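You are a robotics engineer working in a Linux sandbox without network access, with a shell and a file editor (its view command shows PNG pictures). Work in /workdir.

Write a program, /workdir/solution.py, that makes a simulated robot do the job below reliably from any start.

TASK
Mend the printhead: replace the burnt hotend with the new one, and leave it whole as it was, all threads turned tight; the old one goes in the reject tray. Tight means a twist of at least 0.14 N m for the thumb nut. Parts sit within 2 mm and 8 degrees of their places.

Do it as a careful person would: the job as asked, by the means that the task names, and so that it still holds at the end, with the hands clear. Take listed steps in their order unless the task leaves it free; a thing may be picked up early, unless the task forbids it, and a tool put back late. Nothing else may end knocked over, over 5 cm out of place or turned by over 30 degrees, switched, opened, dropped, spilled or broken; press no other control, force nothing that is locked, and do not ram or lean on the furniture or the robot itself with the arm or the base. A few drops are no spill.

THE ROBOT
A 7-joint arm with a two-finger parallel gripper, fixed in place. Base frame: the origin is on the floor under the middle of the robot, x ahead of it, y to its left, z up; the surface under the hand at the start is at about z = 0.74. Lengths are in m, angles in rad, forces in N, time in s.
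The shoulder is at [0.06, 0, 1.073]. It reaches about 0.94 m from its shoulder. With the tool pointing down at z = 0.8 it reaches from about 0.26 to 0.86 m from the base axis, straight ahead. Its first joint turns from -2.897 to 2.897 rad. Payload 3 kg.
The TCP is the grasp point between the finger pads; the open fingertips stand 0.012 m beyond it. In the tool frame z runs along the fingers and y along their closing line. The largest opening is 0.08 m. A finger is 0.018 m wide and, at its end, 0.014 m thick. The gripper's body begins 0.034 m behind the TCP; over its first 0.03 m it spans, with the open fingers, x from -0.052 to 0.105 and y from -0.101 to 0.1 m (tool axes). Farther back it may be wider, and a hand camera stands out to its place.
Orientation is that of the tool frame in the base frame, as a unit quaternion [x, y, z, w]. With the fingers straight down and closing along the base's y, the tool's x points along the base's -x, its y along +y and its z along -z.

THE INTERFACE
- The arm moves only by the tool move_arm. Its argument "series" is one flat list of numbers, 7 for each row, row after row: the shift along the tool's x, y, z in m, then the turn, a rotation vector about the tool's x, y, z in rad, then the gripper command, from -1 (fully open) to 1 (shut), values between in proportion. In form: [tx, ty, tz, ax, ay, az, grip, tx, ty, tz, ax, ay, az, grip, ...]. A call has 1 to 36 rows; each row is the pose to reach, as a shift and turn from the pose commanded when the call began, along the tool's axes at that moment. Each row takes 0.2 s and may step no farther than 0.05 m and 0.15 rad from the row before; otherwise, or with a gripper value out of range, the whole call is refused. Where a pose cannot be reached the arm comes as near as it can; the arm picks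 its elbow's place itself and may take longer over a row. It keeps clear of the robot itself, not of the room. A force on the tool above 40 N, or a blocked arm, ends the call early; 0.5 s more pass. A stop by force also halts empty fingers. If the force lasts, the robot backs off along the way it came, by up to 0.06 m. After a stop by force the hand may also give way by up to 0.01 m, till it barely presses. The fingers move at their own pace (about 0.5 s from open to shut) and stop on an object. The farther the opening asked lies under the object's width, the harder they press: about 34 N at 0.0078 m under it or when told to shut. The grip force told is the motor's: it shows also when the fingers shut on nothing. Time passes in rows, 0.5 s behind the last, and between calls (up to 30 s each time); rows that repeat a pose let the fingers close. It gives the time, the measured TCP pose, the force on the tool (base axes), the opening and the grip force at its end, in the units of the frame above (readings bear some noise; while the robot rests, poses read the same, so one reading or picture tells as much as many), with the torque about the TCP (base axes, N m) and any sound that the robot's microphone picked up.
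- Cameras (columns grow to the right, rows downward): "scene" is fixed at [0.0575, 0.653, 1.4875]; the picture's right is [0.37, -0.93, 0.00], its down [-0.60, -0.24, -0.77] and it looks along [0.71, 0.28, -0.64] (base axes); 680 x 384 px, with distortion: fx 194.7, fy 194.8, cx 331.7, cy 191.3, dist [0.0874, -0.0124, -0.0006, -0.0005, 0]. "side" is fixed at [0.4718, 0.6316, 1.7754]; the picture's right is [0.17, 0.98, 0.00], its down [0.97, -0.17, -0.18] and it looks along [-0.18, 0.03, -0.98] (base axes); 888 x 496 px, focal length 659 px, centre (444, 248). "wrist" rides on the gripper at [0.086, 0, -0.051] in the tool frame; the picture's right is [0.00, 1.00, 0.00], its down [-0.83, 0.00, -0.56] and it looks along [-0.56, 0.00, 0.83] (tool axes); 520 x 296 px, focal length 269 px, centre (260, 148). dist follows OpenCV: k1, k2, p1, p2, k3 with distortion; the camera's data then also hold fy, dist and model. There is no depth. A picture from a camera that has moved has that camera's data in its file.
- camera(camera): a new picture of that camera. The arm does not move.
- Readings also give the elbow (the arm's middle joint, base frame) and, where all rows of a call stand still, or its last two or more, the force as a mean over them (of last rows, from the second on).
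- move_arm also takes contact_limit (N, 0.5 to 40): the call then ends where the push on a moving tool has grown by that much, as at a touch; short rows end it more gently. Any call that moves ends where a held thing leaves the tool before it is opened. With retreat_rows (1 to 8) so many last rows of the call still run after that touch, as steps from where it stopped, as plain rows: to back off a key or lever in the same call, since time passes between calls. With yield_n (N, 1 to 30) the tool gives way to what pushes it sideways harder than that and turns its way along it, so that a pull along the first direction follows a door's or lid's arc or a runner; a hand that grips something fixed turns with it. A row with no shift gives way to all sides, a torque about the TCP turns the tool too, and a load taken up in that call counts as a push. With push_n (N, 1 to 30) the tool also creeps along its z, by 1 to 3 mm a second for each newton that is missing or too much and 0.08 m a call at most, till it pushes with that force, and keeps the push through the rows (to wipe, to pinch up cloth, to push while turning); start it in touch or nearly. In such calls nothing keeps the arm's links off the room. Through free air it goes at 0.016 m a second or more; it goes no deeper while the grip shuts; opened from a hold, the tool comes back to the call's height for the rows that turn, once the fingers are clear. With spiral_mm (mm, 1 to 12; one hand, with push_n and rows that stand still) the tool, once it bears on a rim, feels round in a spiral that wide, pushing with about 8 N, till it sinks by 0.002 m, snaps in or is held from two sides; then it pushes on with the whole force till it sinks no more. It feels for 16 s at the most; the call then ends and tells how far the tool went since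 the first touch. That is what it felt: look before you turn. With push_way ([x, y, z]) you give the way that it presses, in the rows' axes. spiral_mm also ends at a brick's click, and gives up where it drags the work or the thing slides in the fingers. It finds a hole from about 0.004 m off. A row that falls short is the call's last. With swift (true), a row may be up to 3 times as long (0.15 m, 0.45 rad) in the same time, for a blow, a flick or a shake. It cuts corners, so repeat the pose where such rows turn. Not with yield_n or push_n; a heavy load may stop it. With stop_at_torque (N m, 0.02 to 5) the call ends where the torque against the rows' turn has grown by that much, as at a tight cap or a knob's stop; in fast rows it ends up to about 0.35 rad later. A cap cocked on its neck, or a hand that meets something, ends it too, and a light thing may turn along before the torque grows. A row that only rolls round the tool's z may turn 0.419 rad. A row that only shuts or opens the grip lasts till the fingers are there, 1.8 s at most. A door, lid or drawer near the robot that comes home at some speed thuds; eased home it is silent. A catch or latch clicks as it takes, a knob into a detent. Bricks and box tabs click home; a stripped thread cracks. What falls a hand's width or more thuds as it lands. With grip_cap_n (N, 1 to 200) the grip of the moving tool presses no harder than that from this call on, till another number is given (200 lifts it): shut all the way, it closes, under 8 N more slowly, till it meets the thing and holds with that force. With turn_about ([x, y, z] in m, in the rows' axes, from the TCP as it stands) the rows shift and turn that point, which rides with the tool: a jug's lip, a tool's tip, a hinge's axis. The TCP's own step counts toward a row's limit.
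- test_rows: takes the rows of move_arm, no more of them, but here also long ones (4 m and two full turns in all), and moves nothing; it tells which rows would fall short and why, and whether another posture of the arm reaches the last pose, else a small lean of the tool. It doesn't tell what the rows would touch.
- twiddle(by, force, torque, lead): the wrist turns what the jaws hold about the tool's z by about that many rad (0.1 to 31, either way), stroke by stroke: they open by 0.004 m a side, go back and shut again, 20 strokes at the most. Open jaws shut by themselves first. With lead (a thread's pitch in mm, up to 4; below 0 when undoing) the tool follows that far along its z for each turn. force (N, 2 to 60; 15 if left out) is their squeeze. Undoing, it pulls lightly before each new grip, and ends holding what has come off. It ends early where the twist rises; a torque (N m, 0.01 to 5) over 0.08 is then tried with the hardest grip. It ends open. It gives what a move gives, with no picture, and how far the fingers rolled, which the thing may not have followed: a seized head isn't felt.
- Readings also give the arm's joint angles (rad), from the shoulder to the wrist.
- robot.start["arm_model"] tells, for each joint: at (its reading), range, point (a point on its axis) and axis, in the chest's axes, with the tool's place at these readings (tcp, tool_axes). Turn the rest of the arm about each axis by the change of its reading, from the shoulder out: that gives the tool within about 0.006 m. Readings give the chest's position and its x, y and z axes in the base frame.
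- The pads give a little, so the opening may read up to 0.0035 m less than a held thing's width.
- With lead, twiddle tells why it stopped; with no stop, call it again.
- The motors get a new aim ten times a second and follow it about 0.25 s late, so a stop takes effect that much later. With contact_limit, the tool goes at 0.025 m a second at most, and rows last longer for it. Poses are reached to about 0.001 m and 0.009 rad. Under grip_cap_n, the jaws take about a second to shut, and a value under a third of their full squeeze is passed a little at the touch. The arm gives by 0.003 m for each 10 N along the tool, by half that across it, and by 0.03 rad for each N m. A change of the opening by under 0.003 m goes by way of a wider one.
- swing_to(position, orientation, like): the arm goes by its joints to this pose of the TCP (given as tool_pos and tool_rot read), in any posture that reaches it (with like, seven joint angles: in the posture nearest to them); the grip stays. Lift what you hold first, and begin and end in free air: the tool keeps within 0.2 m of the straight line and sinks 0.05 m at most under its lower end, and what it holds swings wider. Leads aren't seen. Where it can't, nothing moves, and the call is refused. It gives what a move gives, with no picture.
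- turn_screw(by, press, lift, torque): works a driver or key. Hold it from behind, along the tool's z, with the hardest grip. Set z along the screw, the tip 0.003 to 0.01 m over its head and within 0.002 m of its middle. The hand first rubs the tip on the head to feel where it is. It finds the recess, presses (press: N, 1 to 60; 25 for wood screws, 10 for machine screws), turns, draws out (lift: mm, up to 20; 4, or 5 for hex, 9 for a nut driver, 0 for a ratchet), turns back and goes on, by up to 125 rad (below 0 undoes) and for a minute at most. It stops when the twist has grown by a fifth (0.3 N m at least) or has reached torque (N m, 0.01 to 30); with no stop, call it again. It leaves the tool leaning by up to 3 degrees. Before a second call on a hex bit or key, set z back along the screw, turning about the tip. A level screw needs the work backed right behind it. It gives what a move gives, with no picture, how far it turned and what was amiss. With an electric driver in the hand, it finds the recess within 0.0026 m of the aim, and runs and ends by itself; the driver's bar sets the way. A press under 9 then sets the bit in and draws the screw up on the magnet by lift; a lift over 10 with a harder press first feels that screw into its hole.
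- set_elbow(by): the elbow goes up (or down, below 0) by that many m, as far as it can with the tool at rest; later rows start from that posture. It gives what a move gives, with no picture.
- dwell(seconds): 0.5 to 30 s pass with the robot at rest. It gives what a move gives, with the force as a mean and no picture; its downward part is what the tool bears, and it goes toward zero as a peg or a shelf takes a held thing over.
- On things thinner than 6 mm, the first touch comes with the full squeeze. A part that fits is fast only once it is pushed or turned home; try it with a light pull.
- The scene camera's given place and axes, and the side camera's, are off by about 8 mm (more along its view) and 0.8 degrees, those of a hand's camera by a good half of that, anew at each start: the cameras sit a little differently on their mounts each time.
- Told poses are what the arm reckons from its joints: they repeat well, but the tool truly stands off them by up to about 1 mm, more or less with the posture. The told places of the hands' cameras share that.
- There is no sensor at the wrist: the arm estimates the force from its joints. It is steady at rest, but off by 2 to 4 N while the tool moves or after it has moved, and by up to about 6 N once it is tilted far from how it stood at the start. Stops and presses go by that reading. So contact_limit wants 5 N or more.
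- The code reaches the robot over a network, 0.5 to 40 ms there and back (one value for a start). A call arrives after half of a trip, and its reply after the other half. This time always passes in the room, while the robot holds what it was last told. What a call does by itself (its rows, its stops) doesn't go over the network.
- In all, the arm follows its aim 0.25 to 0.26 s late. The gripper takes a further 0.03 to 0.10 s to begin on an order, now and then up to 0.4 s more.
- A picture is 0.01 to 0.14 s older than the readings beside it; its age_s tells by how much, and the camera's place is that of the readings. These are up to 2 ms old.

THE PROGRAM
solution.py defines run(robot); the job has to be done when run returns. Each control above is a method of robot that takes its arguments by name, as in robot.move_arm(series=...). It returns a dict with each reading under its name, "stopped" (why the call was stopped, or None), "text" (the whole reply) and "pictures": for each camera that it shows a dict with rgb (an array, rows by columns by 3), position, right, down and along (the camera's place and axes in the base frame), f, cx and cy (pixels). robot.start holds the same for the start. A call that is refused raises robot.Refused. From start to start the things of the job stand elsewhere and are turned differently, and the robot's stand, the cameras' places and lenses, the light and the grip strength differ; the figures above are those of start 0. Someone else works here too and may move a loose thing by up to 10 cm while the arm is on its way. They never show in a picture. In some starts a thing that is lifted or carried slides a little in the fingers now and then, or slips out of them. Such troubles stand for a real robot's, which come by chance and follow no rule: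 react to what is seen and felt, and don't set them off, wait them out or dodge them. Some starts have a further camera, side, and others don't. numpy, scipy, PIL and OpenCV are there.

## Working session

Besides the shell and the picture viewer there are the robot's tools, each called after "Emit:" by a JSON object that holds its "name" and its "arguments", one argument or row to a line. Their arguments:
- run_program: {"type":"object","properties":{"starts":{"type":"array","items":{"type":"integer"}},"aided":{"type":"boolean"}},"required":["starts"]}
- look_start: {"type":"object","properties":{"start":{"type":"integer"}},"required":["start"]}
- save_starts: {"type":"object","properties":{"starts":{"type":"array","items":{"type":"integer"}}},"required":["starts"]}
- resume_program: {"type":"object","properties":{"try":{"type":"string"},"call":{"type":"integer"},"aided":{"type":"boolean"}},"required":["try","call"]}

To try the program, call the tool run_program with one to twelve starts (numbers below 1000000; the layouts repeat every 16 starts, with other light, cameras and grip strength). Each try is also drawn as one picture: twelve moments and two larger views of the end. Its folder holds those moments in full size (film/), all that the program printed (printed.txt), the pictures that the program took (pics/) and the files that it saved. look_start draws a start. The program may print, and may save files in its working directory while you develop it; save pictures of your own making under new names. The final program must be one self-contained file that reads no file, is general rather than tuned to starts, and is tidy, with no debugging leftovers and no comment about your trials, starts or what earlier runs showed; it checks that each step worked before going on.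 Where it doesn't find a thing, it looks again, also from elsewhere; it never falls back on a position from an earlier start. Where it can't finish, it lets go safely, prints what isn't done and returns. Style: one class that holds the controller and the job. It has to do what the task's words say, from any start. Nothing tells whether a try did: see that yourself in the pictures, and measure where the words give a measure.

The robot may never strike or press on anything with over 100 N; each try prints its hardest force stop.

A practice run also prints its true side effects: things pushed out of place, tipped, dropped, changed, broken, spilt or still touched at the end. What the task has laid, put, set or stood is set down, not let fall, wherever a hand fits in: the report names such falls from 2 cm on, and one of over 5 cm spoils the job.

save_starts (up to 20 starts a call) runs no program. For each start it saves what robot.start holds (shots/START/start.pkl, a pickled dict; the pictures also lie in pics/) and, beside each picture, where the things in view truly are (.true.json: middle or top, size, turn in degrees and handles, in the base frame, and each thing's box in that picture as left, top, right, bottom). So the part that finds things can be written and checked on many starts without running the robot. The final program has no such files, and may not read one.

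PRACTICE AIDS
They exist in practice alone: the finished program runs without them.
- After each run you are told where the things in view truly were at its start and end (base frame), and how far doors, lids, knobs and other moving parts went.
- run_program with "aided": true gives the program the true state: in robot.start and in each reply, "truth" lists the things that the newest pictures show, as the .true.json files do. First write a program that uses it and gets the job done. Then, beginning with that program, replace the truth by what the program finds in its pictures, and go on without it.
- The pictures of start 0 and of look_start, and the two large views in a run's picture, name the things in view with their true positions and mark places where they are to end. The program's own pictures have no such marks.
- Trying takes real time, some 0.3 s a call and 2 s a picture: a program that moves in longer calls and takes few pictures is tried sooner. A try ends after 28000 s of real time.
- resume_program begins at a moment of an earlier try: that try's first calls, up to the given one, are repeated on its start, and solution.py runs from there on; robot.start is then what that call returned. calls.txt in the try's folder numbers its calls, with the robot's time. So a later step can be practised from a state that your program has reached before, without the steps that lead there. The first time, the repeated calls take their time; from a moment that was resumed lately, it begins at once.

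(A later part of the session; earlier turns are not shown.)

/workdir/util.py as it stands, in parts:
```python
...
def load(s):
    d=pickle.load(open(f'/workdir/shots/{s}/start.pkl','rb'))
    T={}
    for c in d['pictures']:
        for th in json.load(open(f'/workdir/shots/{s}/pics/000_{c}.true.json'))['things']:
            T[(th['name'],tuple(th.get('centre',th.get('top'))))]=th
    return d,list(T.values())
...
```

View /workdir/pics/a.png

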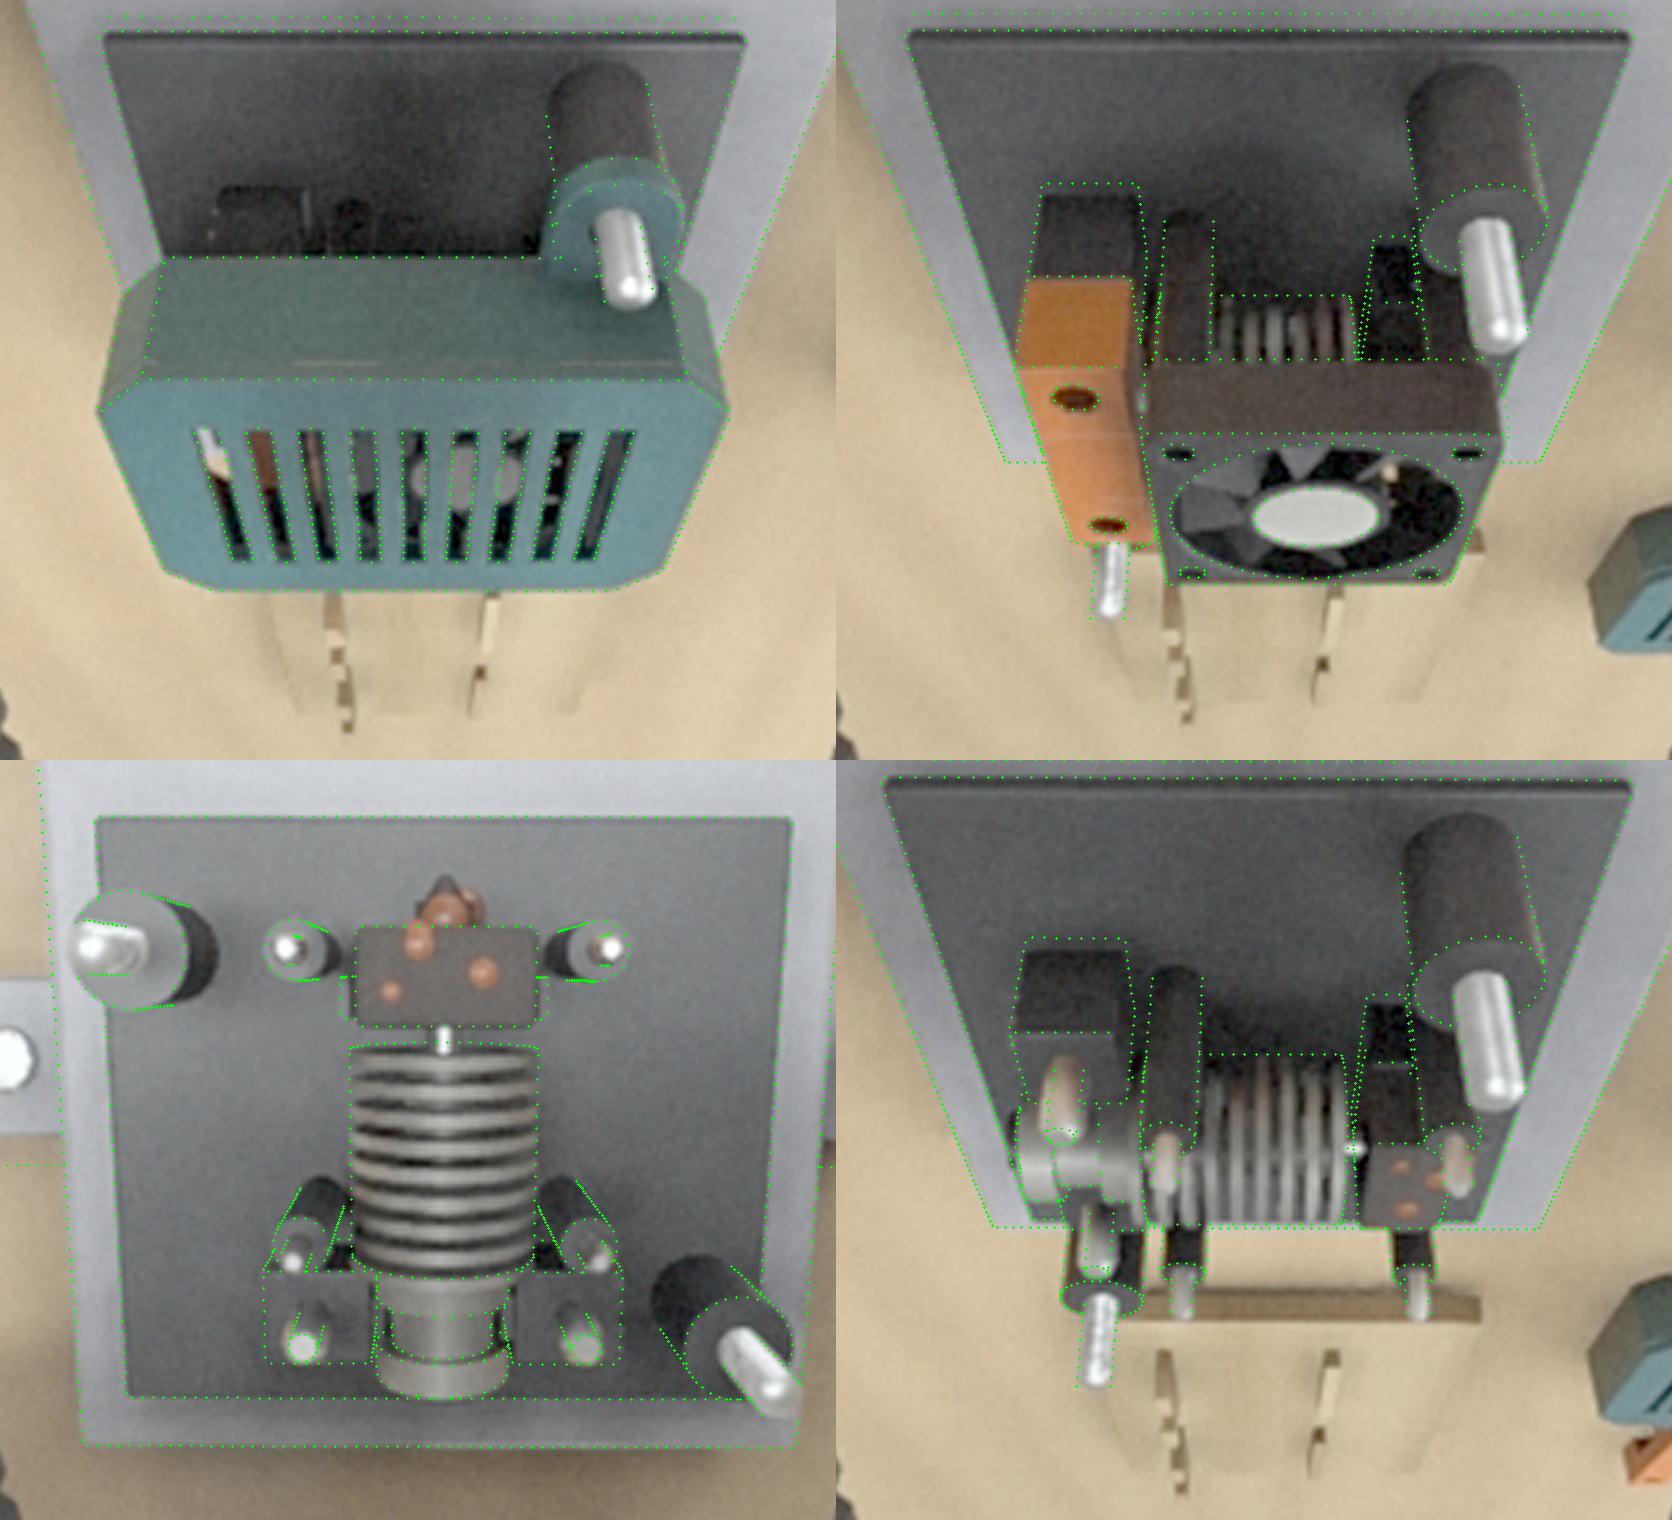

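```bash
cd /workdir; ls; ls dev runs; cat dev/base.py; cat dev/e5.py
```

```text
dev
mont.py
pics
runs
shots
solution.py
start0
util.py
dev:
base.py
e1.py
e2.py
e3.py
e4.py
e5.py
g0.py
g1.pkl
g1.py
g2.pkl
g2.py
geo.py
orth.py
vis.py

runs:
002_start7
003_start7
004_start7
005_start7
006_start7
007_start7
import numpy as np, pickle, os, time
from scipy.spatial.transform import Rotation as Rot
def Rz(a):
    c,s=np.cos(a),np.sin(a); return np.array([[c,-s,0],[s,c,0],[0,0,1.]])
def pr(*a):
    open('moves.txt','a').write(' '.join(map(str,a))+'\n')
FLIP=np.diag([-1.,1,-1])
def down(yaw,tilt=(0,0)):
    return Rz(yaw)@FLIP@Rot.from_rotvec([tilt[0],tilt[1],0]).as_matrix()
class Dev:
    def __init__(s,robot):
        s.r=robot; s.last=robot.start; s.truth=robot.start.get('truth'); s.n=0; s.log=[]
        s.g=-1.; s.sync()
    def meas(s):
        return np.array(s.last['tool_pos']),Rot.from_quat(s.last['tool_rot']).as_matrix()
    def sync(s):
        s.p,s.R=s.meas()
        q=Rot.from_matrix(s.R@FLIP).as_quat(); y=2*np.arctan2(q[2],q[3])
        g=np.arctan2(s.p[1],s.p[0]-0.06)-s.last['joint angles'][6]
        s.yaw=y+2*np.pi*np.round((g-y)/2/np.pi)
        s.tilt=Rot.from_matrix((Rz(s.yaw)@FLIP).T@s.R).as_rotvec()[:2]
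    def take(s,o,tag=''):
        s.last=o
        if o.get('truth'): s.truth=o['truth']
        known=('time','tool_pos','tool_rot','contact_force','moment','width','gripper_force','joint','elbow','chest','stops so')
        if True: pr(tag,'t',o.get('time'),o.get('tool_pos'),'F',o.get('contact_force'),'M',o.get('moment'),'w',o.get('width'),o.get('gripper_force'),'j7',o['joint angles'][6],[l for l in o['text'].split('\n') if not l.startswith(known)])
        return o
    def gw(s,w): return float(np.clip(1-2*w/0.08,-1,1))
    def go(s,p=None,yaw=None,tilt=None,w=None,step=0.04,astep=0.14,hold=0,tag='go',**kw):
        p=s.p if p is None else np.array(p,float); yaw=s.yaw if yaw is None else yaw; tilt=s.tilt if tilt is None else np.array(tilt,float)
        if w is not None: s.g=s.gw(w)
        while True:
            n=max(1,int(np.ceil(max(np.linalg.norm(p-s.p)/step,np.hypot(yaw-s.yaw,np.linalg.norm(tilt-s.tilt))/astep)-1e-9)))
            m=min(n,20)
            P=[(s.p+(p-s.p)*k/n,s.yaw+(yaw-s.yaw)*k/n,s.tilt+(tilt-s.tilt)*k/n) for k in range(1,m+1)]
            rows=[list(s.R.T@(a-s.p))+list(Rot.from_matrix(s.R.T@down(b,c)).as_rotvec())+[s.g] for a,b,c in P]
            if m==n: rows+=[rows[-1]]*hold
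            o=s.take(s.r.move_arm(series=[float(x) for r in rows for x in r],**kw),tag)
            if 'out of reach' in o['text']: raise RuntimeError('reach')
            if o['stopped']:
                if 'on the row' in o['stopped']:
                    u=(p-s.p)/np.linalg.norm(p-s.p); s.p=s.p+u*(u@(s.meas()[0]-s.p))
                else: s.sync()
                return o
            s.p,s.yaw,s.tilt=P[-1]; s.R=down(s.yaw,s.tilt)
            if m==n: return o
    def roll(s,seq,**kw):
        rows=[];y=s.yaw
        for kind,v in seq:
            if kind=='w': s.g=s.gw(v); rows.append([0,0,0,0,0,-(y-s.yaw),s.g])
            else:
                n=int(np.ceil(abs(v-y)/0.415))
                rows+=[[0,0,0,0,0,-(y+(v-y)*k/n-s.yaw),s.g] for k in range(1,n+1)]; y=v
        o=s.take(s.r.move_arm(series=[float(x) for r in rows for x in r],**kw),'roll')
        if 'out of reach' in o['text']: raise RuntimeError('reach')
        if o['stopped']: s.sync()
        else: s.yaw=y; s.R=down(s.yaw,s.tilt)
        return o
    def snap(s,tag,cam='wrist'):
        o=s.r.camera(camera=cam)
        if o.get('truth'): s.truth=o['truth']
        pic=o['pictures'][cam]
        s.log.append(dict(tag=tag,cam=cam,pic=pic,read={k:v for k,v in s.last.items() if k not in('pictures',)},cmd=(s.p,s.R),truth=o.get('truth')))
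        pickle.dump(s.log,open('log.pkl','wb'))
        return pic
    def thing(s,name):
        T=s.truth['things'] if isinstance(s.truth,dict) else s.truth
        return [t for t in T if t['name']==name]
    def show(s,name):
        print('   ',name,[(t['centre'],t['yaw'],t['tilt']) for t in s.thing(name)])
    def look(s,tag,X,yaw,pitch,dist):
        R=down(yaw,(0,pitch))
        p=X-R@(np.array([0.086,0,-0.051])+np.array([-0.56,0,0.83])*dist)
        s.go(p,yaw,(0,pitch),hold=1); s.snap(tag)
def run(robot):
    d=Dev(robot)
    yaw=-np.pi/2; C=np.array([0.7327,0.01,0])
    H=lambda x,y,z: C+Rz(yaw)@np.array([x,y,z])
    psi=yaw+np.pi/2
    d.go(H(0,0.021,0.82),psi+np.pi/2,(0,0),w=0.022)
    d.go(H(0,0.021,0.79),step=0.002,hold=1,contact_limit=5); d.snap('touch')
    d.go(d.p+[0,0,0.0006],hold=1)
    d.go(w=0.0,hold=1,grip_cap_n=15); d.snap('grip')
    d.go(H(0,0.021,0.86),step=0.01,hold=1); d.snap('up'); d.show('hotend clamp')
    d.go(H(-0.21,-0.13,0.86)); d.show('hotend clamp')
    d.go(H(-0.21,-0.13,0.772),step=0.02)
    d.go(H(-0.21,-0.13,0.745),contact_limit=5,step=0.002)
    d.go(w=0.08,hold=1)
    d.go(H(-0.21,-0.13,0.82)); d.snap('put'); d.show('hotend clamp')
    X=H(0,0,0.775)
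    d.go(H(0,0,0.86))
    for a,pt,ds in((1.57,0,0.13),(1.57,0.5,0.13),(0,0.4,0.125),(0,0,0.13)):
        d.look('old',X,psi+a,pt,ds)
    d.go(H(0,-0.007,0.82),psi,(0,0),w=0.03)
    d.go(H(0,-0.007,0.76),step=0.002,hold=1,contact_limit=5); d.snap('touch')
    d.go(H(0,-0.007,0.781),hold=1)
    d.go(w=0.0,hold=1,grip_cap_n=20); d.snap('grip')
    d.go(H(0,-0.007,0.86),step=0.01,hold=1); d.snap('up'); d.show('burnt hotend')
    T=np.array(d.thing('reject tray')[0]['centre']) if d.thing('reject tray') else np.array([0.667,-0.138,0.75])
    d.go([T[0],T[1],0.86]); d.snap('tray')
    d.go([T[0],T[1],0.775],step=0.02)
    d.go([T[0],T[1],0.745],contact_limit=5,step=0.002)
    d.go(w=0.035,hold=1)
    d.go([T[0],T[1],0.86]); d.snap('tray'); d.show('burnt hotend')
    d.go(H(0,0,0.86),w=0.08)
    for a,pt,ds in((0,0,0.13),(0,0.4,0.125),(0.8,0,0.13),(1.57,0,0.13),(1.57,0.5,0.13),(1.57,0,0.13),(1.57,-0.4,0.135),(2.3,0,0.13),(3.14,0,0.13),(3.14,-0.4,0.135)):
        d.look('empty',X,psi+a,pt,ds)
    d.go(H(0,0,0.86),psi+1.57,(0,0))
```

```bash
cd /workdir; cat dev/vis.py; cat dev/g2.py; cat util.py mont.py
```

```text
import numpy as np, cv2
from collections import namedtuple
from scipy.spatial.transform import Rotation
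MM=0.001
def pose(position=(0,0,0),turn=(0,0,0)):
    T=np.eye(4); T[:3,:3]=Rotation.from_rotvec(turn).as_matrix(); T[:3,3]=position; return T
def inverse(T):
    I=np.eye(4); I[:3,:3]=T[:3,:3].T; I[:3,3]=-T[:3,:3].T@T[:3,3]; return I
def apply(T,P): return np.asarray(P)@T[:3,:3].T+T[:3,3]
Solid=namedtuple('Solid','corners planes edges')
Model=namedtuple('Model','solids planes starts edges index share')
def prism(outline,lo,hi,axis=2,smooth=False,rims=(True,True),sides=True):
    o=np.asarray(outline,float); n=len(o); t=np.roll(o,-1,0)-o
    side=np.c_[t[:,1],-t[:,0],np.zeros(n)]; side/=np.linalg.norm(side,axis=1)[:,None]
    a,b=np.c_[o,np.full(n,lo)]*MM,np.c_[o,np.full(n,hi)]*MM
    up=np.tile([0,0,1.],(n,1)); one=np.ones((n,3))
    edges=[np.zeros((0,5,3))]
    if rims[0]: edges.append(np.stack([a,np.roll(a,-1,0),side,-up,one],1))
    if rims[1]: edges.append(np.stack([b,np.roll(b,-1,0),side,up,one],1))
    if sides: edges.append(np.stack([a,b,side,np.roll(side,1,0),one*(not smooth)],1))
    normals=np.r_[side,[[0,0,-1],[0,0,1]]]; offs=np.r_[(side*a).sum(1),-lo*MM,hi*MM]
    order=np.roll([0,1,2],axis+1)
    return Solid(np.r_[a,b][:,order],np.c_[normals[:,order],offs],np.concatenate(edges)[:,:,order])
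def rect(x0,x1,y0,y1): return [(x0,y0),(x1,y0),(x1,y1),(x0,y1)]
def circle(x,y,r,n=16):
    a=np.arange(n)*2*np.pi/n; return np.c_[x+r*np.cos(a),y+r*np.sin(a)]
def box(x0,x1,y0,y1,z0,z1,**kw): return prism(rect(x0,x1,y0,y1),z0,z1,**kw)
def rod(x,y,r,lo,hi,axis=2,n=16,**kw): return prism(circle(x,y,r,n),lo,hi,axis,smooth=True,**kw)
def mark(outline,level,axis=2,facing=1,closed=True):
    a=np.c_[np.asarray(outline,float),np.full(len(outline),level)]*MM; up=np.tile([0,0,float(facing)],(len(a),1))
    e=np.stack([a,np.roll(a,-1,0),up,up,np.ones_like(a)],1)[:,:,np.roll([0,1,2],axis+1)]
    return e if closed else e[:-1]
def model(solids,marks=(),spacing=2.0):
    edges=np.concatenate([s.edges for s in solids]+list(marks))
    count=np.maximum(1,np.round(np.linalg.norm(edges[:,1]-edges[:,0],axis=1)/(spacing*MM))).astype(int)
    index=np.repeat(np.arange(len(edges)),count); share=np.concatenate([(np.arange(c)+.5)/c for c in count])
    return Model(solids,np.concatenate([s.planes for s in solids]),np.cumsum([0]+[len(s.planes) for s in solids[:-1]]),edges,index,share)
def samples(m,index=None,share=None):
    if index is None: index,share=m.index,m.share
    e=m.edges[index]; return e[:,0]+(e[:,1]-e[:,0])*share[:,None]
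def hidden(m,points,eye):
    ray=eye-points; ray/=np.linalg.norm(ray,axis=1)[:,None]
    gap=m.planes[:,3]-0.15*MM-points@m.planes[:,:3].T; rate=ray@m.planes[:,:3].T
    rate[np.abs(rate)<1e-9]=1e-9; t=gap/rate
    enter=np.maximum.reduceat(np.where(rate<0,t,0),m.starts,axis=1); leave=np.minimum.reduceat(np.where(rate>0,t,9),m.starts,axis=1)
    return (leave>np.maximum(enter,0)).any(1)
class View:
    def __init__(s,pic):
        s.T=np.eye(4); s.T[:3,:3]=Rotation.from_matrix(np.c_[pic['right'],pic['down'],pic['along']]).as_matrix(); s.T[:3,3]=pic['position']
        s.f=pic['f']; s.c=np.array([pic['cx']-.5,pic['cy']-.5]); s.rgb=pic['rgb']
        s.img=cv2.GaussianBlur(pic['rgb'].astype(np.float32),(0,0),0.6)
    def px(s,P): return s.c+s.f*P[...,:2]/np.maximum(P[...,2:],1e-3)
def visible(view,m,T,blockers=()):
    P=samples(m); e=m.edges[m.index]; eye=inverse(T)[:3,3]; to=eye-P; to/=np.linalg.norm(to,axis=1)[:,None]
    a,b=(to*e[:,2]).sum(1),(to*e[:,3]).sum(1)
    C=apply(T,P); q=view.px(C); h,w=view.img.shape[:2]
    ok=((a*b<0)|((e[:,4,0]>0)&(np.minimum(a,b)>0.15)))&(C[:,2]>0.02)&(q[:,0]>2)&(q[:,1]>2)&(q[:,0]<w-3)&(q[:,1]<h-3)
    k=np.flatnonzero(ok); k=k[~hidden(m,P[k],eye)]
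    for bm,bT in blockers:
        I=inverse(bT); k=k[~hidden(bm,apply(I,C[k]),I[:3,3])]
    t=e[k,1]-e[k,0]; t=view.px(apply(T,P[k]+1e-4*t/np.linalg.norm(t,axis=1)[:,None]))-q[k]
    t/=np.linalg.norm(t,axis=1)[:,None]+1e-12
    return k,q[k],t[:,::-1]*[1,-1]
def match(view,m,T,reach,blockers=()):
    k,q,n=visible(view,m,T,blockers)
    if not len(k): return k,q,n,np.zeros(0)
    s=np.arange(-reach-1.5,reach+1.6,0.5); prof=0
    for side in(-1,0,1):
        g=((q+side*n[:,::-1]*[1,-1])[:,None]+n[:,None]*s[:,None]).astype(np.float32)
        prof=prof+cv2.remap(view.img,g[...,0],g[...,1],cv2.INTER_LINEAR,borderMode=cv2.BORDER_REPLICATE)/3
    G=np.linalg.norm(prof[:,2:]-prof[:,:-2],axis=2); s=s[1:-1]
    peak=(G[:,1:-1]>=G[:,2:])&(G[:,1:-1]>G[:,:-2])
    rel=G/(prof[:,1:-1].mean(2)+25)
    score=np.where(peak,np.minimum(rel[:,1:-1],0.35)*np.exp(-0.5*(s[1:-1]/(0.75*reach))**2),0)
    j=score.argmax(1)+1; r=np.arange(len(k)); l,c,u=G[r,j-1],G[r,j],G[r,j+1]
    off=s[j]+0.25*(l-u)/np.minimum(l-2*c+u,-1e-6)*(score.max(1)>0)
    w=np.clip((rel[r,j]-0.05)/0.15,0,1)*(score.max(1)>0)
    return k,q+n*off[:,None],n,w
def overlay(view,items,sc=3,crop=None,gamma=0.7):
    im=(255*(view.rgb[:,:,::-1]/255.)**gamma).astype(np.uint8); im=cv2.resize(im,None,fx=sc,fy=sc,interpolation=cv2.INTER_CUBIC)
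    for i,(m,T) in enumerate(items):
        k,q,n=visible(view,m,T,[b for j,b in enumerate(items) if j!=i])
        for p in (q+.5)*sc-.5: cv2.circle(im,(int(round(p[0])),int(round(p[1]))),1,(0,255,0),-1)
    if crop: im=im[int(crop[1]*sc):int(crop[3]*sc),int(crop[0]*sc):int(crop[2]*sc)]
    return im
from geo import *
par=dict(nx=52,ny0=-53,ny1=47,nz=18.5,px=44,py0=-40,py1=38,pz=21.5,tx=74,ty0=-15,ty1=9,tz=3,cx=26.5,cy=37,ch=6.4,cz=61,cz0=42,sx=17,s0=-24.8,sp=6.2,sw=1.5,
  sy=23,nutx=35,nr=10.7,nz0=64,nz1=75,br=6.5,ez=46,er=7,ez0=43,pr=6,pz1=42,str=2,stz=57,
  fy=-7,fz0=47,fz1=57,fh=20,hub=7.8,ring=19,fhr=1.7,fpx=16,fpr=2.75,fpin=1.3,fpz=54,
  kx=22,ky0=15,ky1=27,kz0=37,kz1=50,khx=16,khr=2.4,kpr=1.7,kpz=47,kin=9,
  hz=36,hr=11,hy0=-13,hy1=13,bx=10,bz=8,by0=-26.5,by1=-16,c1=18,c2=24,c3=28,c4=30,cr=8,gr=6,tr=4,sdx=12.5,sdy0=-20,sdy1=-15,sdz=34)
def build(p,st):
    g=type('P',(),p); M=[]
    S=[box(-g.nx,g.nx,g.ny0,g.ny1,0,g.nz,rims=(False,True)),box(-g.px,g.px,g.py0,g.py1,g.nz,g.pz,rims=(True,True),sides=False),box(-g.tx,g.tx,g.ty0,g.ty1,0,g.tz,rims=(False,True),sides=False)]
    for s in(1,-1):
        S.append(rod(s*g.nutx,-s*g.sy,g.pr,g.pz,g.pz1,rims=(False,True)))
        if st!='all': S.append(rod(s*g.nutx,-s*g.sy,g.str,g.pz1,g.stz,rims=(False,False)))
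        if st in('all','cowl'): S.append(rod(s*g.nutx,-s*g.sy,g.er,g.ez0,g.ez))
        if st=='all': S+=[rod(s*g.nutx,-s*g.sy,g.nr,g.nz0,g.nz1),rod(s*g.nutx,-s*g.sy,g.br,g.ez,g.nz0,rims=(True,False))]
    if st in('all','cowl'):
        x,y,c=g.cx,g.cy,g.ch
        S.append(prism([(-x+c,-y),(x-c,-y),(x,-y+c),(x,y-c),(x-c,y),(-x+c,y),(-x,y-c),(-x,-y+c)],g.cz0,g.cz))
        M+=[mark(rect(-g.sx,g.sx,g.s0+g.sp*i-g.sw,g.s0+g.sp*i+g.sw),g.cz) for i in range(9)]
        return model(S,M)
    C=[(a*g.fpx,g.fy+b*g.fpx) for a in(1,-1) for b in(1,-1)]
    S+=[rod(*c,g.fpr,g.pz,g.fz0,rims=(False,True)) for c in C]
    if st=='fan':
        S.append(box(-g.fh,g.fh,g.fy-g.fh,g.fy+g.fh,g.fz0,g.fz1)); M+=[mark(circle(0,g.fy,g.hub,24),g.fz1),mark(circle(0,g.fy,g.ring,32),g.fz1)]+[mark(circle(*c,g.fhr,8),g.fz1) for c in C]
    else: S+=[rod(*c,g.fpin,g.fz0,g.fpz,rims=(False,False),n=12) for c in C]
    if st in('fan','clamp'):
        S.append(box(-g.kx,g.kx,g.ky0,g.ky1,g.kz0,g.kz1)); M+=[mark(circle(s*g.khx,(g.ky0+g.ky1)/2,g.khr,12),g.kz1) for s in(1,-1)]
    else: S+=[rod(s*g.khx,(g.ky0+g.ky1)/2,g.kpr,g.kz0,g.kpz,rims=(False,True),n=12) for s in(1,-1)]
    S+=[box(g.kin,g.kx,g.ky0,g.ky1,g.pz,g.kz0),box(-g.kx,-g.kin,g.ky0,g.ky1,g.pz,g.kz0)]
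    S+=[box(-g.bx,g.bx,g.by0,g.by1,g.hz-g.bz,g.hz+g.bz),rod(g.hz,0,g.hr,g.hy0,g.hy1,1,24),rod(g.hz,0,g.cr,g.hy1,g.c1,1,24),rod(g.hz,0,g.gr,g.c1,g.c2,1,24),rod(g.hz,0,g.cr,g.c2,g.c3,1,24),rod(g.hz,0,g.tr,g.c3,g.c4,1,24)]
    S.append(box(-g.sdx,g.sdx,g.sdy0,g.sdy1,g.pz,g.sdz))
    return model(S,M,1.5)
if __name__=='__main__':
    G=[(View(logs(2)[i]['pic']),'all') for i in (1,2,3,4,5,7,8,11,13,14)]
    L=logs(5); G+=[(View(L[i]['pic']),'cowl') for i in (12,13,14)]+[(View(L[i]['pic']),'fan') for i in range(19,28)]
    L=logs(6); G+=[(View(L[i]['pic']),'clamp') for i in range(4,14)]
    L=logs(7); G+=[(View(L[i]['pic']),'old') for i in [4,5,6,7]+list(range(13,23))]
    x,_=pickle.load(open('g1.pkl','rb')); H0=pose((0.7327,0.01,0.74),(0,0,-np.pi/2))@pose(x[6:9]*MM,np.radians(x[9:12])); D=pose(x[:3]*MM,np.radians(x[3:6]))
    free=[k for k in par if k not in('cz','nutx','sy','stz','fpz','hz')]
    p,it=geofit2(G,build,par,free,[4,3,3,2,2,1.5],[inverse(v.T@D)@H0 for v,_ in G])
    pickle.dump((p,[i[2] for i in it]),open('g2.pkl','wb'))
    mont([overlay(it[i][0],[it[i][1:]],3.8,(150,40,370,240),0.55) for i in (12,19,37,42)],2)
import pickle,json,cv2,numpy as np
def load(s):
    d=pickle.load(open(f'/workdir/shots/{s}/start.pkl','rb'))
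    T={}
    for c in d['pictures']:
        for th in json.load(open(f'/workdir/shots/{s}/pics/000_{c}.true.json'))['things']:
            T[(th['name'],tuple(th.get('centre',th.get('top'))))]=th
    return d,list(T.values())
def proj(p,X):
    X=np.atleast_2d(X)-np.array(p['position'])
    z=X@np.array(p['along']);x=X@np.array(p['right'])/z;y=X@np.array(p['down'])/z
    if p.get('dist') is not None:
        k1,k2,p1,p2,k3=p['dist'];r=x*x+y*y;g=1+k1*r+k2*r*r+k3*r**3
        x,y=x*g+2*p1*x*y+p2*(r+2*x*x),y*g+p1*(r+2*y*y)+2*p2*x*y
    return np.c_[p['cx']+p['f']*x,p['cy']+p.get('fy',p['f'])*y]
def ortho(p,c,half,z,res,yaw=0):
    n=int(2*half/res);u=(np.arange(n)-n/2+.5)*res
    U,V=np.meshgrid(u,-u);cs,sn=np.cos(yaw),np.sin(yaw)
    X=np.c_[(c[0]+cs*U-sn*V).ravel(),(c[1]+sn*U+cs*V).ravel(),np.full(n*n,z)]
    q=proj(p,X).astype(np.float32)-0.5
    return cv2.remap(p['rgb'],q[:,0].reshape(n,n),q[:,1].reshape(n,n),cv2.INTER_CUBIC)
import sys,pickle,cv2,numpy as np
def mont(ims,cols,out='/workdir/pics/a.png'):
    h=max(i.shape[0] for i in ims);w=max(i.shape[1] for i in ims)
    rows=(len(ims)+cols-1)//cols
    M=np.zeros((rows*h,cols*w,3),np.uint8)
    for k,i in enumerate(ims):
        M[k//cols*h:k//cols*h+i.shape[0],k%cols*w:k%cols*w+i.shape[1]]=i
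    cv2.imwrite(out,M)
if __name__=='__main__':
    L=pickle.load(open(sys.argv[1]+'/log.pkl','rb'))
    idx=eval(sys.argv[2]); sc=float(sys.argv[3]); cols=int(sys.argv[4])
    crop=eval(sys.argv[5]) if len(sys.argv)>5 else None
    ims=[]
    for i in idx:
        im=L[i]['pic']['rgb'][:,:,::-1]
        if crop: im=im[crop[1]:crop[3],crop[0]:crop[2]]
        im=cv2.resize(im,None,fx=sc,fy=sc,interpolation=cv2.INTER_CUBIC)
        cv2.putText(im,f"{i} {L[i]['tag']}",(5,20),0,0.6,(0,255,255),2); ims.append(im)
    mont(ims,cols)
```

```bash
cd /workdir; cat runs/007_start7/calls.txt | head -40; cat runs/007_start7/moves.txt | cut -c1-260 | head -40; cat dev/geo.py; python3 -c "
import pickle;p,_=pickle.load(open('dev/g2.pkl','rb'));print({k:round(v,1) for k,v in p.items()})"
```

```text
1 3.1 s move_arm
2 6.1 s move_arm
3 7.4 s move_arm
4 13.3 s move_arm
5 19.2 s move_arm
6 19.9 s move_arm
7 25.8 s move_arm
8 31.7 s move_arm
9 32.4 s move_arm
10 38.4 s move_arm
11 44.3 s move_arm
12 45.0 s move_arm
13 48.7 s move_arm
14 49.7 s move_arm
15 49.7 s camera
16 50.6 s move_arm
17 53.3 s move_arm
18 56.6 s move_arm
19 57.8 s move_arm
20 57.8 s camera
21 59.0 s move_arm
22 61.7 s move_arm
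23 65.1 s move_arm
24 66.4 s move_arm
25 66.4 s camera
26 68.0 s move_arm
27 72.5 s move_arm
28 73.6 s move_arm
29 73.6 s camera
30 75.3 s move_arm
31 76.9 s move_arm
32 78.0 s move_arm
33 78.0 s camera
34 79.4 s move_arm
35 79.4 s camera
36 82.3 s move_arm
37 83.6 s move_arm
38 89.7 s move_arm
39 95.6 s move_arm
40 96.3 s move_arm
go t 234.6 [0.7538, 0.0105, 0.8189] F [-0.2, 2.0, -0.7] M [-0.18, -0.01, 0.04] w 0.0647 0.1 j7 -1.393 []
go t 237.6 [0.7539, 0.0111, 0.7997] F [-1.1, 1.0, -0.1] M [-0.31, -0.13, 0.1] w 0.0217 0.1 j7 -1.388 ["stopped in row 12: the force on the tool changed by as much as was asked; the commanded pose now lies on the row's line, as far along as the tool got"]
go t 238.6 [0.7538, 0.0111, 0.7996] F [-0.7, 1.0, -0.2] M [-0.35, -0.19, 0.08] w 0.0217 0.0 j7 -1.388 []
go t 240.3 [0.7541, 0.0103, 0.8] F [-0.8, 0.7, -0.4] M [-0.1, 0.01, -0.07] w 0.0116 17.6 j7 -1.389 ['mean force: [-0.81, 0.86, -0.23]']
go t 242.2 [0.7537, 0.0109, 0.8595] F [-1.5, 0.4, -0.8] M [-0.01, -0.41, 0.01] w 0.0116 17.6 j7 -1.405 []
go t 244.1 [0.6017, 0.2196, 0.8597] F [-0.8, 1.3, 0.4] M [0.01, 0.08, 0.0] w 0.0116 17.8 j7 -0.995 []
go t 245.6 [0.6009, 0.219, 0.7719] F [-0.3, 0.8, 0.0] M [-0.16, -0.06, 0.1] w 0.0116 17.6 j7 -0.932 []
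go t 247.5 [0.6013, 0.2192, 0.7626] F [0.0, 2.1, 2.3] M [-0.33, 0.24, 0.04] w 0.0116 17.2 j7 -0.925 ["stopped in row 7: the force on the tool changed by as much as was asked; the commanded pose now lies on the row's line, as far along as the tool got"]
go t 248.8 [0.6013, 0.2192, 0.7626] F [0.5, 2.0, 0.4] M [-0.25, 0.11, 0.08] w 0.0796 0.1 j7 -0.925 ['mean force: [0.52, 2.24, 0.35]']
go t 249.7 [0.6011, 0.2193, 0.8199] F [-1.5, 0.3, -0.7] M [-0.06, 0.09, 0.02] w 0.0796 0.0 j7 -0.965 []
go t 251.6 [0.7331, 0.0104, 0.8606] F [0.4, 2.4, 0.6] M [-0.31, 0.13, 0.05] w 0.0796 0.0 j7 -1.401 []
go t 252.5 [0.7325, 0.0237, 0.8321] F [-1.5, 1.2, -0.9] M [-0.25, -0.04, 0.04] w 0.0796 0.0 j7 -1.367 []
go t 254.2 [0.7322, 0.0489, 0.8194] F [0.5, 2.0, 0.3] M [-0.23, -0.02, 0.0] w 0.0796 0.0 j7 -0.974 []
go t 257.3 [0.7674, 0.0105, 0.8173] F [-0.1, 1.6, -0.4] M [-0.23, 0.0, 0.24] w 0.0796 0.0 j7 0.012 []
go t 258.7 [0.7457, 0.0106, 0.8322] F [-0.2, 1.6, -0.7] M [-0.21, 0.03, -0.17] w 0.0796 0.0 j7 0.019 []
go t 259.9 [0.7258, 0.0106, 0.8207] F [-0.2, 1.6, 0.2] M [-0.33, -0.12, -0.09] w 0.0616 0.0 j7 0.019 []
go t 265.0 [0.7256, 0.0104, 0.7805] F [0.0, 1.3, 1.1] M [-0.26, 0.07, 0.2] w 0.03 0.0 j7 0.019 []
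go t 266.4 [0.7251, 0.0104, 0.7759] F [-1.7, 0.6, 0.8] M [-0.19, -0.18, 0.37] w 0.03 0.0 j7 0.017 ["stopped in row 5: the force on the tool changed by as much as was asked; the commanded pose now lies on the row's line, as far along as the tool got"]
go t 267.4 [0.7255, 0.0105, 0.7812] F [-0.7, 1.0, -0.1] M [-0.19, -0.02, -0.09] w 0.03 0.1 j7 0.019 []
go t 268.5 [0.7255, 0.0107, 0.7812] F [-1.1, 1.1, -0.4] M [-0.09, -0.1, 0.09] w 0.0249 20.1 j7 0.019 ['mean force: [-1.05, 1.18, -0.35]']
go t 269.6 [0.7244, 0.0107, 0.7832] F [2.8, 2.1, -2.8] M [-0.29, -0.05, -0.1] w 0.0249 20.3 j7 0.019 ['stopped in row 4: the force on the tool passed its limit at 40 N (the readings are from after the stop); the commanded pose is now the measured one']
go t 270.5 [0.7239, 0.0106, 0.7836] F [5.1, 2.6, -3.3] M [-0.3, -0.06, -0.12] w 0.0249 20.5 j7 0.016 ['stopped in row 2: the force on the tool passed its limit at 40 N (the readings are from after the stop); the commanded pose is now the measured one']
go t 271.4 [0.7236, 0.0104, 0.7835] F [4.5, 3.3, -4.2] M [-0.33, -0.05, -0.02] w 0.0249 20.1 j7 0.005 ['stopped in row 3: the force on the tool passed its limit at 44 N (the readings are from after the stop); the commanded pose is now the measured one']
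go t 272.5 [0.7236, 0.0104, 0.7835] F [0.4, 2.3, -1.2] M [-0.38, 0.0, -0.01] w 0.0249 20.3 j7 0.005 ["stopped in row 3: the force on the tool changed by as much as was asked; the commanded pose now lies on the row's line, as far along as the tool got"]
go t 273.6 [0.7239, 0.0112, 0.784] F [1.4, 3.8, -2.2] M [-0.43, -0.06, 0.12] w 0.0347 0.0 j7 0.002 ['mean force: [1.26, 3.28, -1.98]']
go t 274.5 [0.7236, 0.011, 0.7847] F [4.5, 4.1, -2.6] M [-0.1, 0.24, 0.16] w 0.0346 0.0 j7 -0.031 ['stopped in row 2: the force on the tool passed its limit at 40 N (the readings are from after the stop); the commanded pose is now the measured one']
go t 275.4 [0.7311, 0.0089, 0.8607] F [-1.3, 0.7, -0.3] M [-0.05, -0.15, 0.07] w 0.08 0.2 j7 -0.021 []
go t 276.3 [0.7444, 0.0094, 0.832] F [-1.2, 1.7, -1.0] M [-0.23, -0.01, 0.1] w 0.08 0.2 j7 0.028 []
go t 277.7 [0.7662, 0.0086, 0.8174] F [-0.9, 1.3, 0.3] M [-0.1, -0.23, 0.2] w 0.08 0.0 j7 0.021 []
go t 279.8 [0.7408, 0.0185, 0.8329] F [0.2, -0.3, -0.6] M [0.13, 0.04, 0.06] w 0.08 0.1 j7 -0.675 []
go t 281.8 [0.7315, 0.0224, 0.8317] F [-2.2, 1.5, -0.4] M [-0.31, -0.19, 0.07] w 0.08 0.0 j7 -1.353 []
go t 283.3 [0.7321, 0.0486, 0.8182] F [0.8, 3.1, 0.3] M [-0.34, 0.05, -0.02] w 0.08 0.0 j7 -0.972 []
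go t 284.8 [0.7321, 0.0225, 0.8329] F [-1.2, 1.1, -1.3] M [-0.23, -0.05, 0.04] w 0.08 0.1 j7 -1.367 []
go t 286.2 [0.7317, -0.0048, 0.8361] F [0.4, 0.3, 0.1] M [-0.24, 0.04, 0.07] w 0.08 0.0 j7 -1.724 []
go t 288.1 [0.7226, 0.0189, 0.833] F [0.5, 0.7, -1.6] M [-0.27, 0.01, -0.03] w 0.08 0.1 j7 -2.016 []
go t 290.0 [0.7183, 0.0093, 0.8324] F [-1.0, 1.1, 1.1] M [-0.36, -0.14, 0.25] w 0.08 0.0 j7 -2.782 []
go t 291.3 [0.7462, 0.0089, 0.8358] F [-0.4, 0.4, 0.1] M [-0.26, -0.03, 0.07] w 0.08 0.0 j7 -2.932 []
go t 294.3 [0.732, 0.0088, 0.8605] F [0.3, 1.4, -0.3] M [-0.34, 0.08, 0.09] w 0.08 0.2 j7 -1.389 []
import sys,pickle; sys.path[:0]=['/workdir','/workdir/dev']
from vis import *
from mont import mont
def solve(x,res,sig,x0,iters=3,scale=0.7):
    for _ in range(iters):
        r,w=res(x); J=np.stack([(res(x+np.eye(len(x))[i]*1e-3*min(sig[i],1))[0]-r)/(1e-3*min(sig[i],1)) for i in range(len(x))],1)
        W=w/(1+(r/scale)**2)
        A=J.T@(J*W[:,None])+np.diag(1/sig**2); x=x-np.linalg.solve(A,J.T@(W*r)+(x-x0)/sig**2)
    return x,r,w,A
def geofit(groups,build,par,free,reaches,he=None,hesig=(4,4,4,.5,.5,.5),headsig=(5,5,.01,.01,.01,3),head0=None,hx=None):
    """groups: list of (view,stage); build(par,stage)->model in head frame"""
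    names=list(free); x0=np.r_[np.zeros(6) if he is None else he,np.zeros(6) if hx is None else hx,[par[n] for n in names]]; x=x0.copy()
    sig=np.r_[hesig,headsig,np.full(len(names),2.)]
    def parts(x):
        p=dict(par); p.update(zip(names,x[12:])); D=pose(x[:3]*MM,np.radians(x[3:6])); Hd=head0@pose(x[6:9]*MM,np.radians(x[9:12]))
        M={st:build(p,st) for st in set(g[1] for g in groups)}
        return p,[(v,M[st],inverse(v.T@D)@Hd) for v,st in groups]
    for reach in reaches:
        _,it=parts(x); ms=[(match(v,m,T,reach),m) for v,m,T in it]
        def res(x):
            _,it=parts(x); R=[];W=[]
            for (v,m,T),((k,q,n,w),m0) in zip(it,ms):
                R.append(((v.px(apply(T,samples(m,m0.index[k],m0.share[k])))-q)*n).sum(1)); W.append(w)
            return np.concatenate(R),np.concatenate(W)
        x,r,w,A=solve(x,res,sig,x0,2,max(0.4,reach/4))
    p,it=parts(x)
    print('med',np.median(abs(r[w>.5])).round(3),'n',len(r),'he',x[:6].round(2),'head',x[6:12].round(2)); print({n:round(float(p[n]),2) for n in names})
    return x,p,it
def logs(n): 
    import glob; return pickle.load(open(glob.glob(f'/workdir/runs/{n:03d}_*/log.pkl')[0],'rb'))
def geofit2(groups,build,par,free,reaches,Ts,vsig=(.6,.6,.6,.2,.2,.2)):
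    """Ts: camera-from-model per view (refined, with a prior); shape free"""
    names=list(free); n=len(names); s0=np.array([par[k] for k in names],float); s=s0.copy(); X=np.zeros((len(groups),6)); vs=np.array(vsig)
    def mods(s):
        p=dict(par); p.update(zip(names,s)); return p,{st:build(p,st) for st in set(g[1] for g in groups)}
    TT=lambda i,x: Ts[i]@pose(x[:3]*MM,np.radians(x[3:]))
    for reach in reaches:
        p,M0=mods(s); ms=[match(v,M0[st],TT(i,X[i]),reach) for i,(v,st) in enumerate(groups)]
        def r1(i,M,x):
            v,st=groups[i]; k,q,nn,w=ms[i]
            return ((v.px(apply(TT(i,x),samples(M[st],M0[st].index[k],M0[st].share[k])))-q)*nn).sum(1)
        for _ in range(2):
            _,M=mods(s); Ms=[mods(s+np.eye(n)[j]*1e-3)[1] for j in range(n)]
            A=np.diag(np.r_[np.full(n,1/.5**2),np.tile(1/vs**2,len(groups))*10]); b=A@np.r_[s-s0,X.ravel()]; R=[]
            for i in range(len(groups)):
                r=r1(i,M,X[i]); J=np.stack([r1(i,m,X[i])-r for m in Ms]+[r1(i,M,X[i]+np.eye(6)[j]*1e-3)-r for j in range(6)],1)/1e-3
                W=ms[i][3]/(1+(r/max(.4,reach/4))**2); ix=np.r_[np.arange(n),n+6*i+np.arange(6)]
                A[np.ix_(ix,ix)]+=J.T@(J*W[:,None]); b[ix]+=J.T@(W*r); R.append(r[ms[i][3]>.5])
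            d=np.linalg.solve(A,b); s=s-d[:n]; X=X-d[n:].reshape(-1,6)
    p,M=mods(s); print('med',np.median(abs(np.concatenate(R))).round(3),'view sd',X.std(0).round(2),'mean',X.mean(0).round(2)); print({k:round(float(p[k]),2) for k in names})
    return p,[(v,M[st],TT(i,X[i])) for i,(v,st) in enumerate(groups)]
{'nx': np.float64(51.8), 'ny0': np.float64(-52.8), 'ny1': np.float64(46.8), 'nz': np.float64(18.9), 'px': np.float64(44.1), 'py0': np.float64(-40.0), 'py1': np.float64(38.1), 'pz': np.float64(21.8), 'tx': np.float64(73.8), 'ty0': np.float64(-13.1), 'ty1': np.float64(8.2), 'tz': np.float64(4.6), 'cx': np.float64(26.4), 'cy': np.float64(36.9), 'ch': np.float64(6.5), 'cz': 61, 'cz0': np.float64(42.1), 'sx': np.float64(16.9), 's0': np.float64(-24.8), 'sp': np.float64(6.2), 'sw': np.float64(1.5), 'sy': 23, 'nutx': 35, 'nr': np.float64(10.7), 'nz0': np.float64(63.8), 'nz1': np.float64(74.8), 'br': np.float64(6.5), 'ez': np.float64(46.5), 'er': np.float64(7.4), 'ez0': np.float64(42.3), 'pr': np.float64(6.5), 'pz1': np.float64(41.9), 'str': np.float64(2.6), 'stz': 57, 'fy': np.float64(-7.0), 'fz0': np.float64(47.4), 'fz1': np.float64(57.3), 'fh': np.float64(19.8), 'hub': np.float64(7.7), 'ring': np.float64(18.0), 'fhr': np.float64(1.9), 'fpx': np.float64(16.0), 'fpr': np.float64(3.1), 'fpin': np.float64(1.5), 'fpz': 54, 'kx': np.float64(21.9), 'ky0': np.float64(15.1), 'ky1': np.float64(27.0), 'kz0': np.float64(37.0), 'kz1': np.float64(50.1), 'khx': np.float64(16.1), 'khr': np.float64(2.7), 'kpr': np.float64(1.7), 'kpz': np.float64(47.2), 'kin': np.float64(8.8), 'hz': 36, 'hr': np.float64(11.1), 'hy0': np.float64(-11.9), 'hy1': np.float64(13.0), 'bx': np.float64(9.9), 'bz': np.float64(7.6), 'by0': np.float64(-25.6), 'by1': np.float64(-14.9), 'c1': np.float64(18.5), 'c2':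 np.float64(24.3), 'c3': np.float64(28.4), 'c4': np.float64(29.7), 'cr': np.float64(8.1), 'gr': np.float64(6.2), 'tr': np.float64(4.0), 'sdx': np.float64(12.4), 'sdy0': np.float64(-20.2), 'sdy1': np.float64(-15.2), 'sdz': np.float64(33.1)}
```

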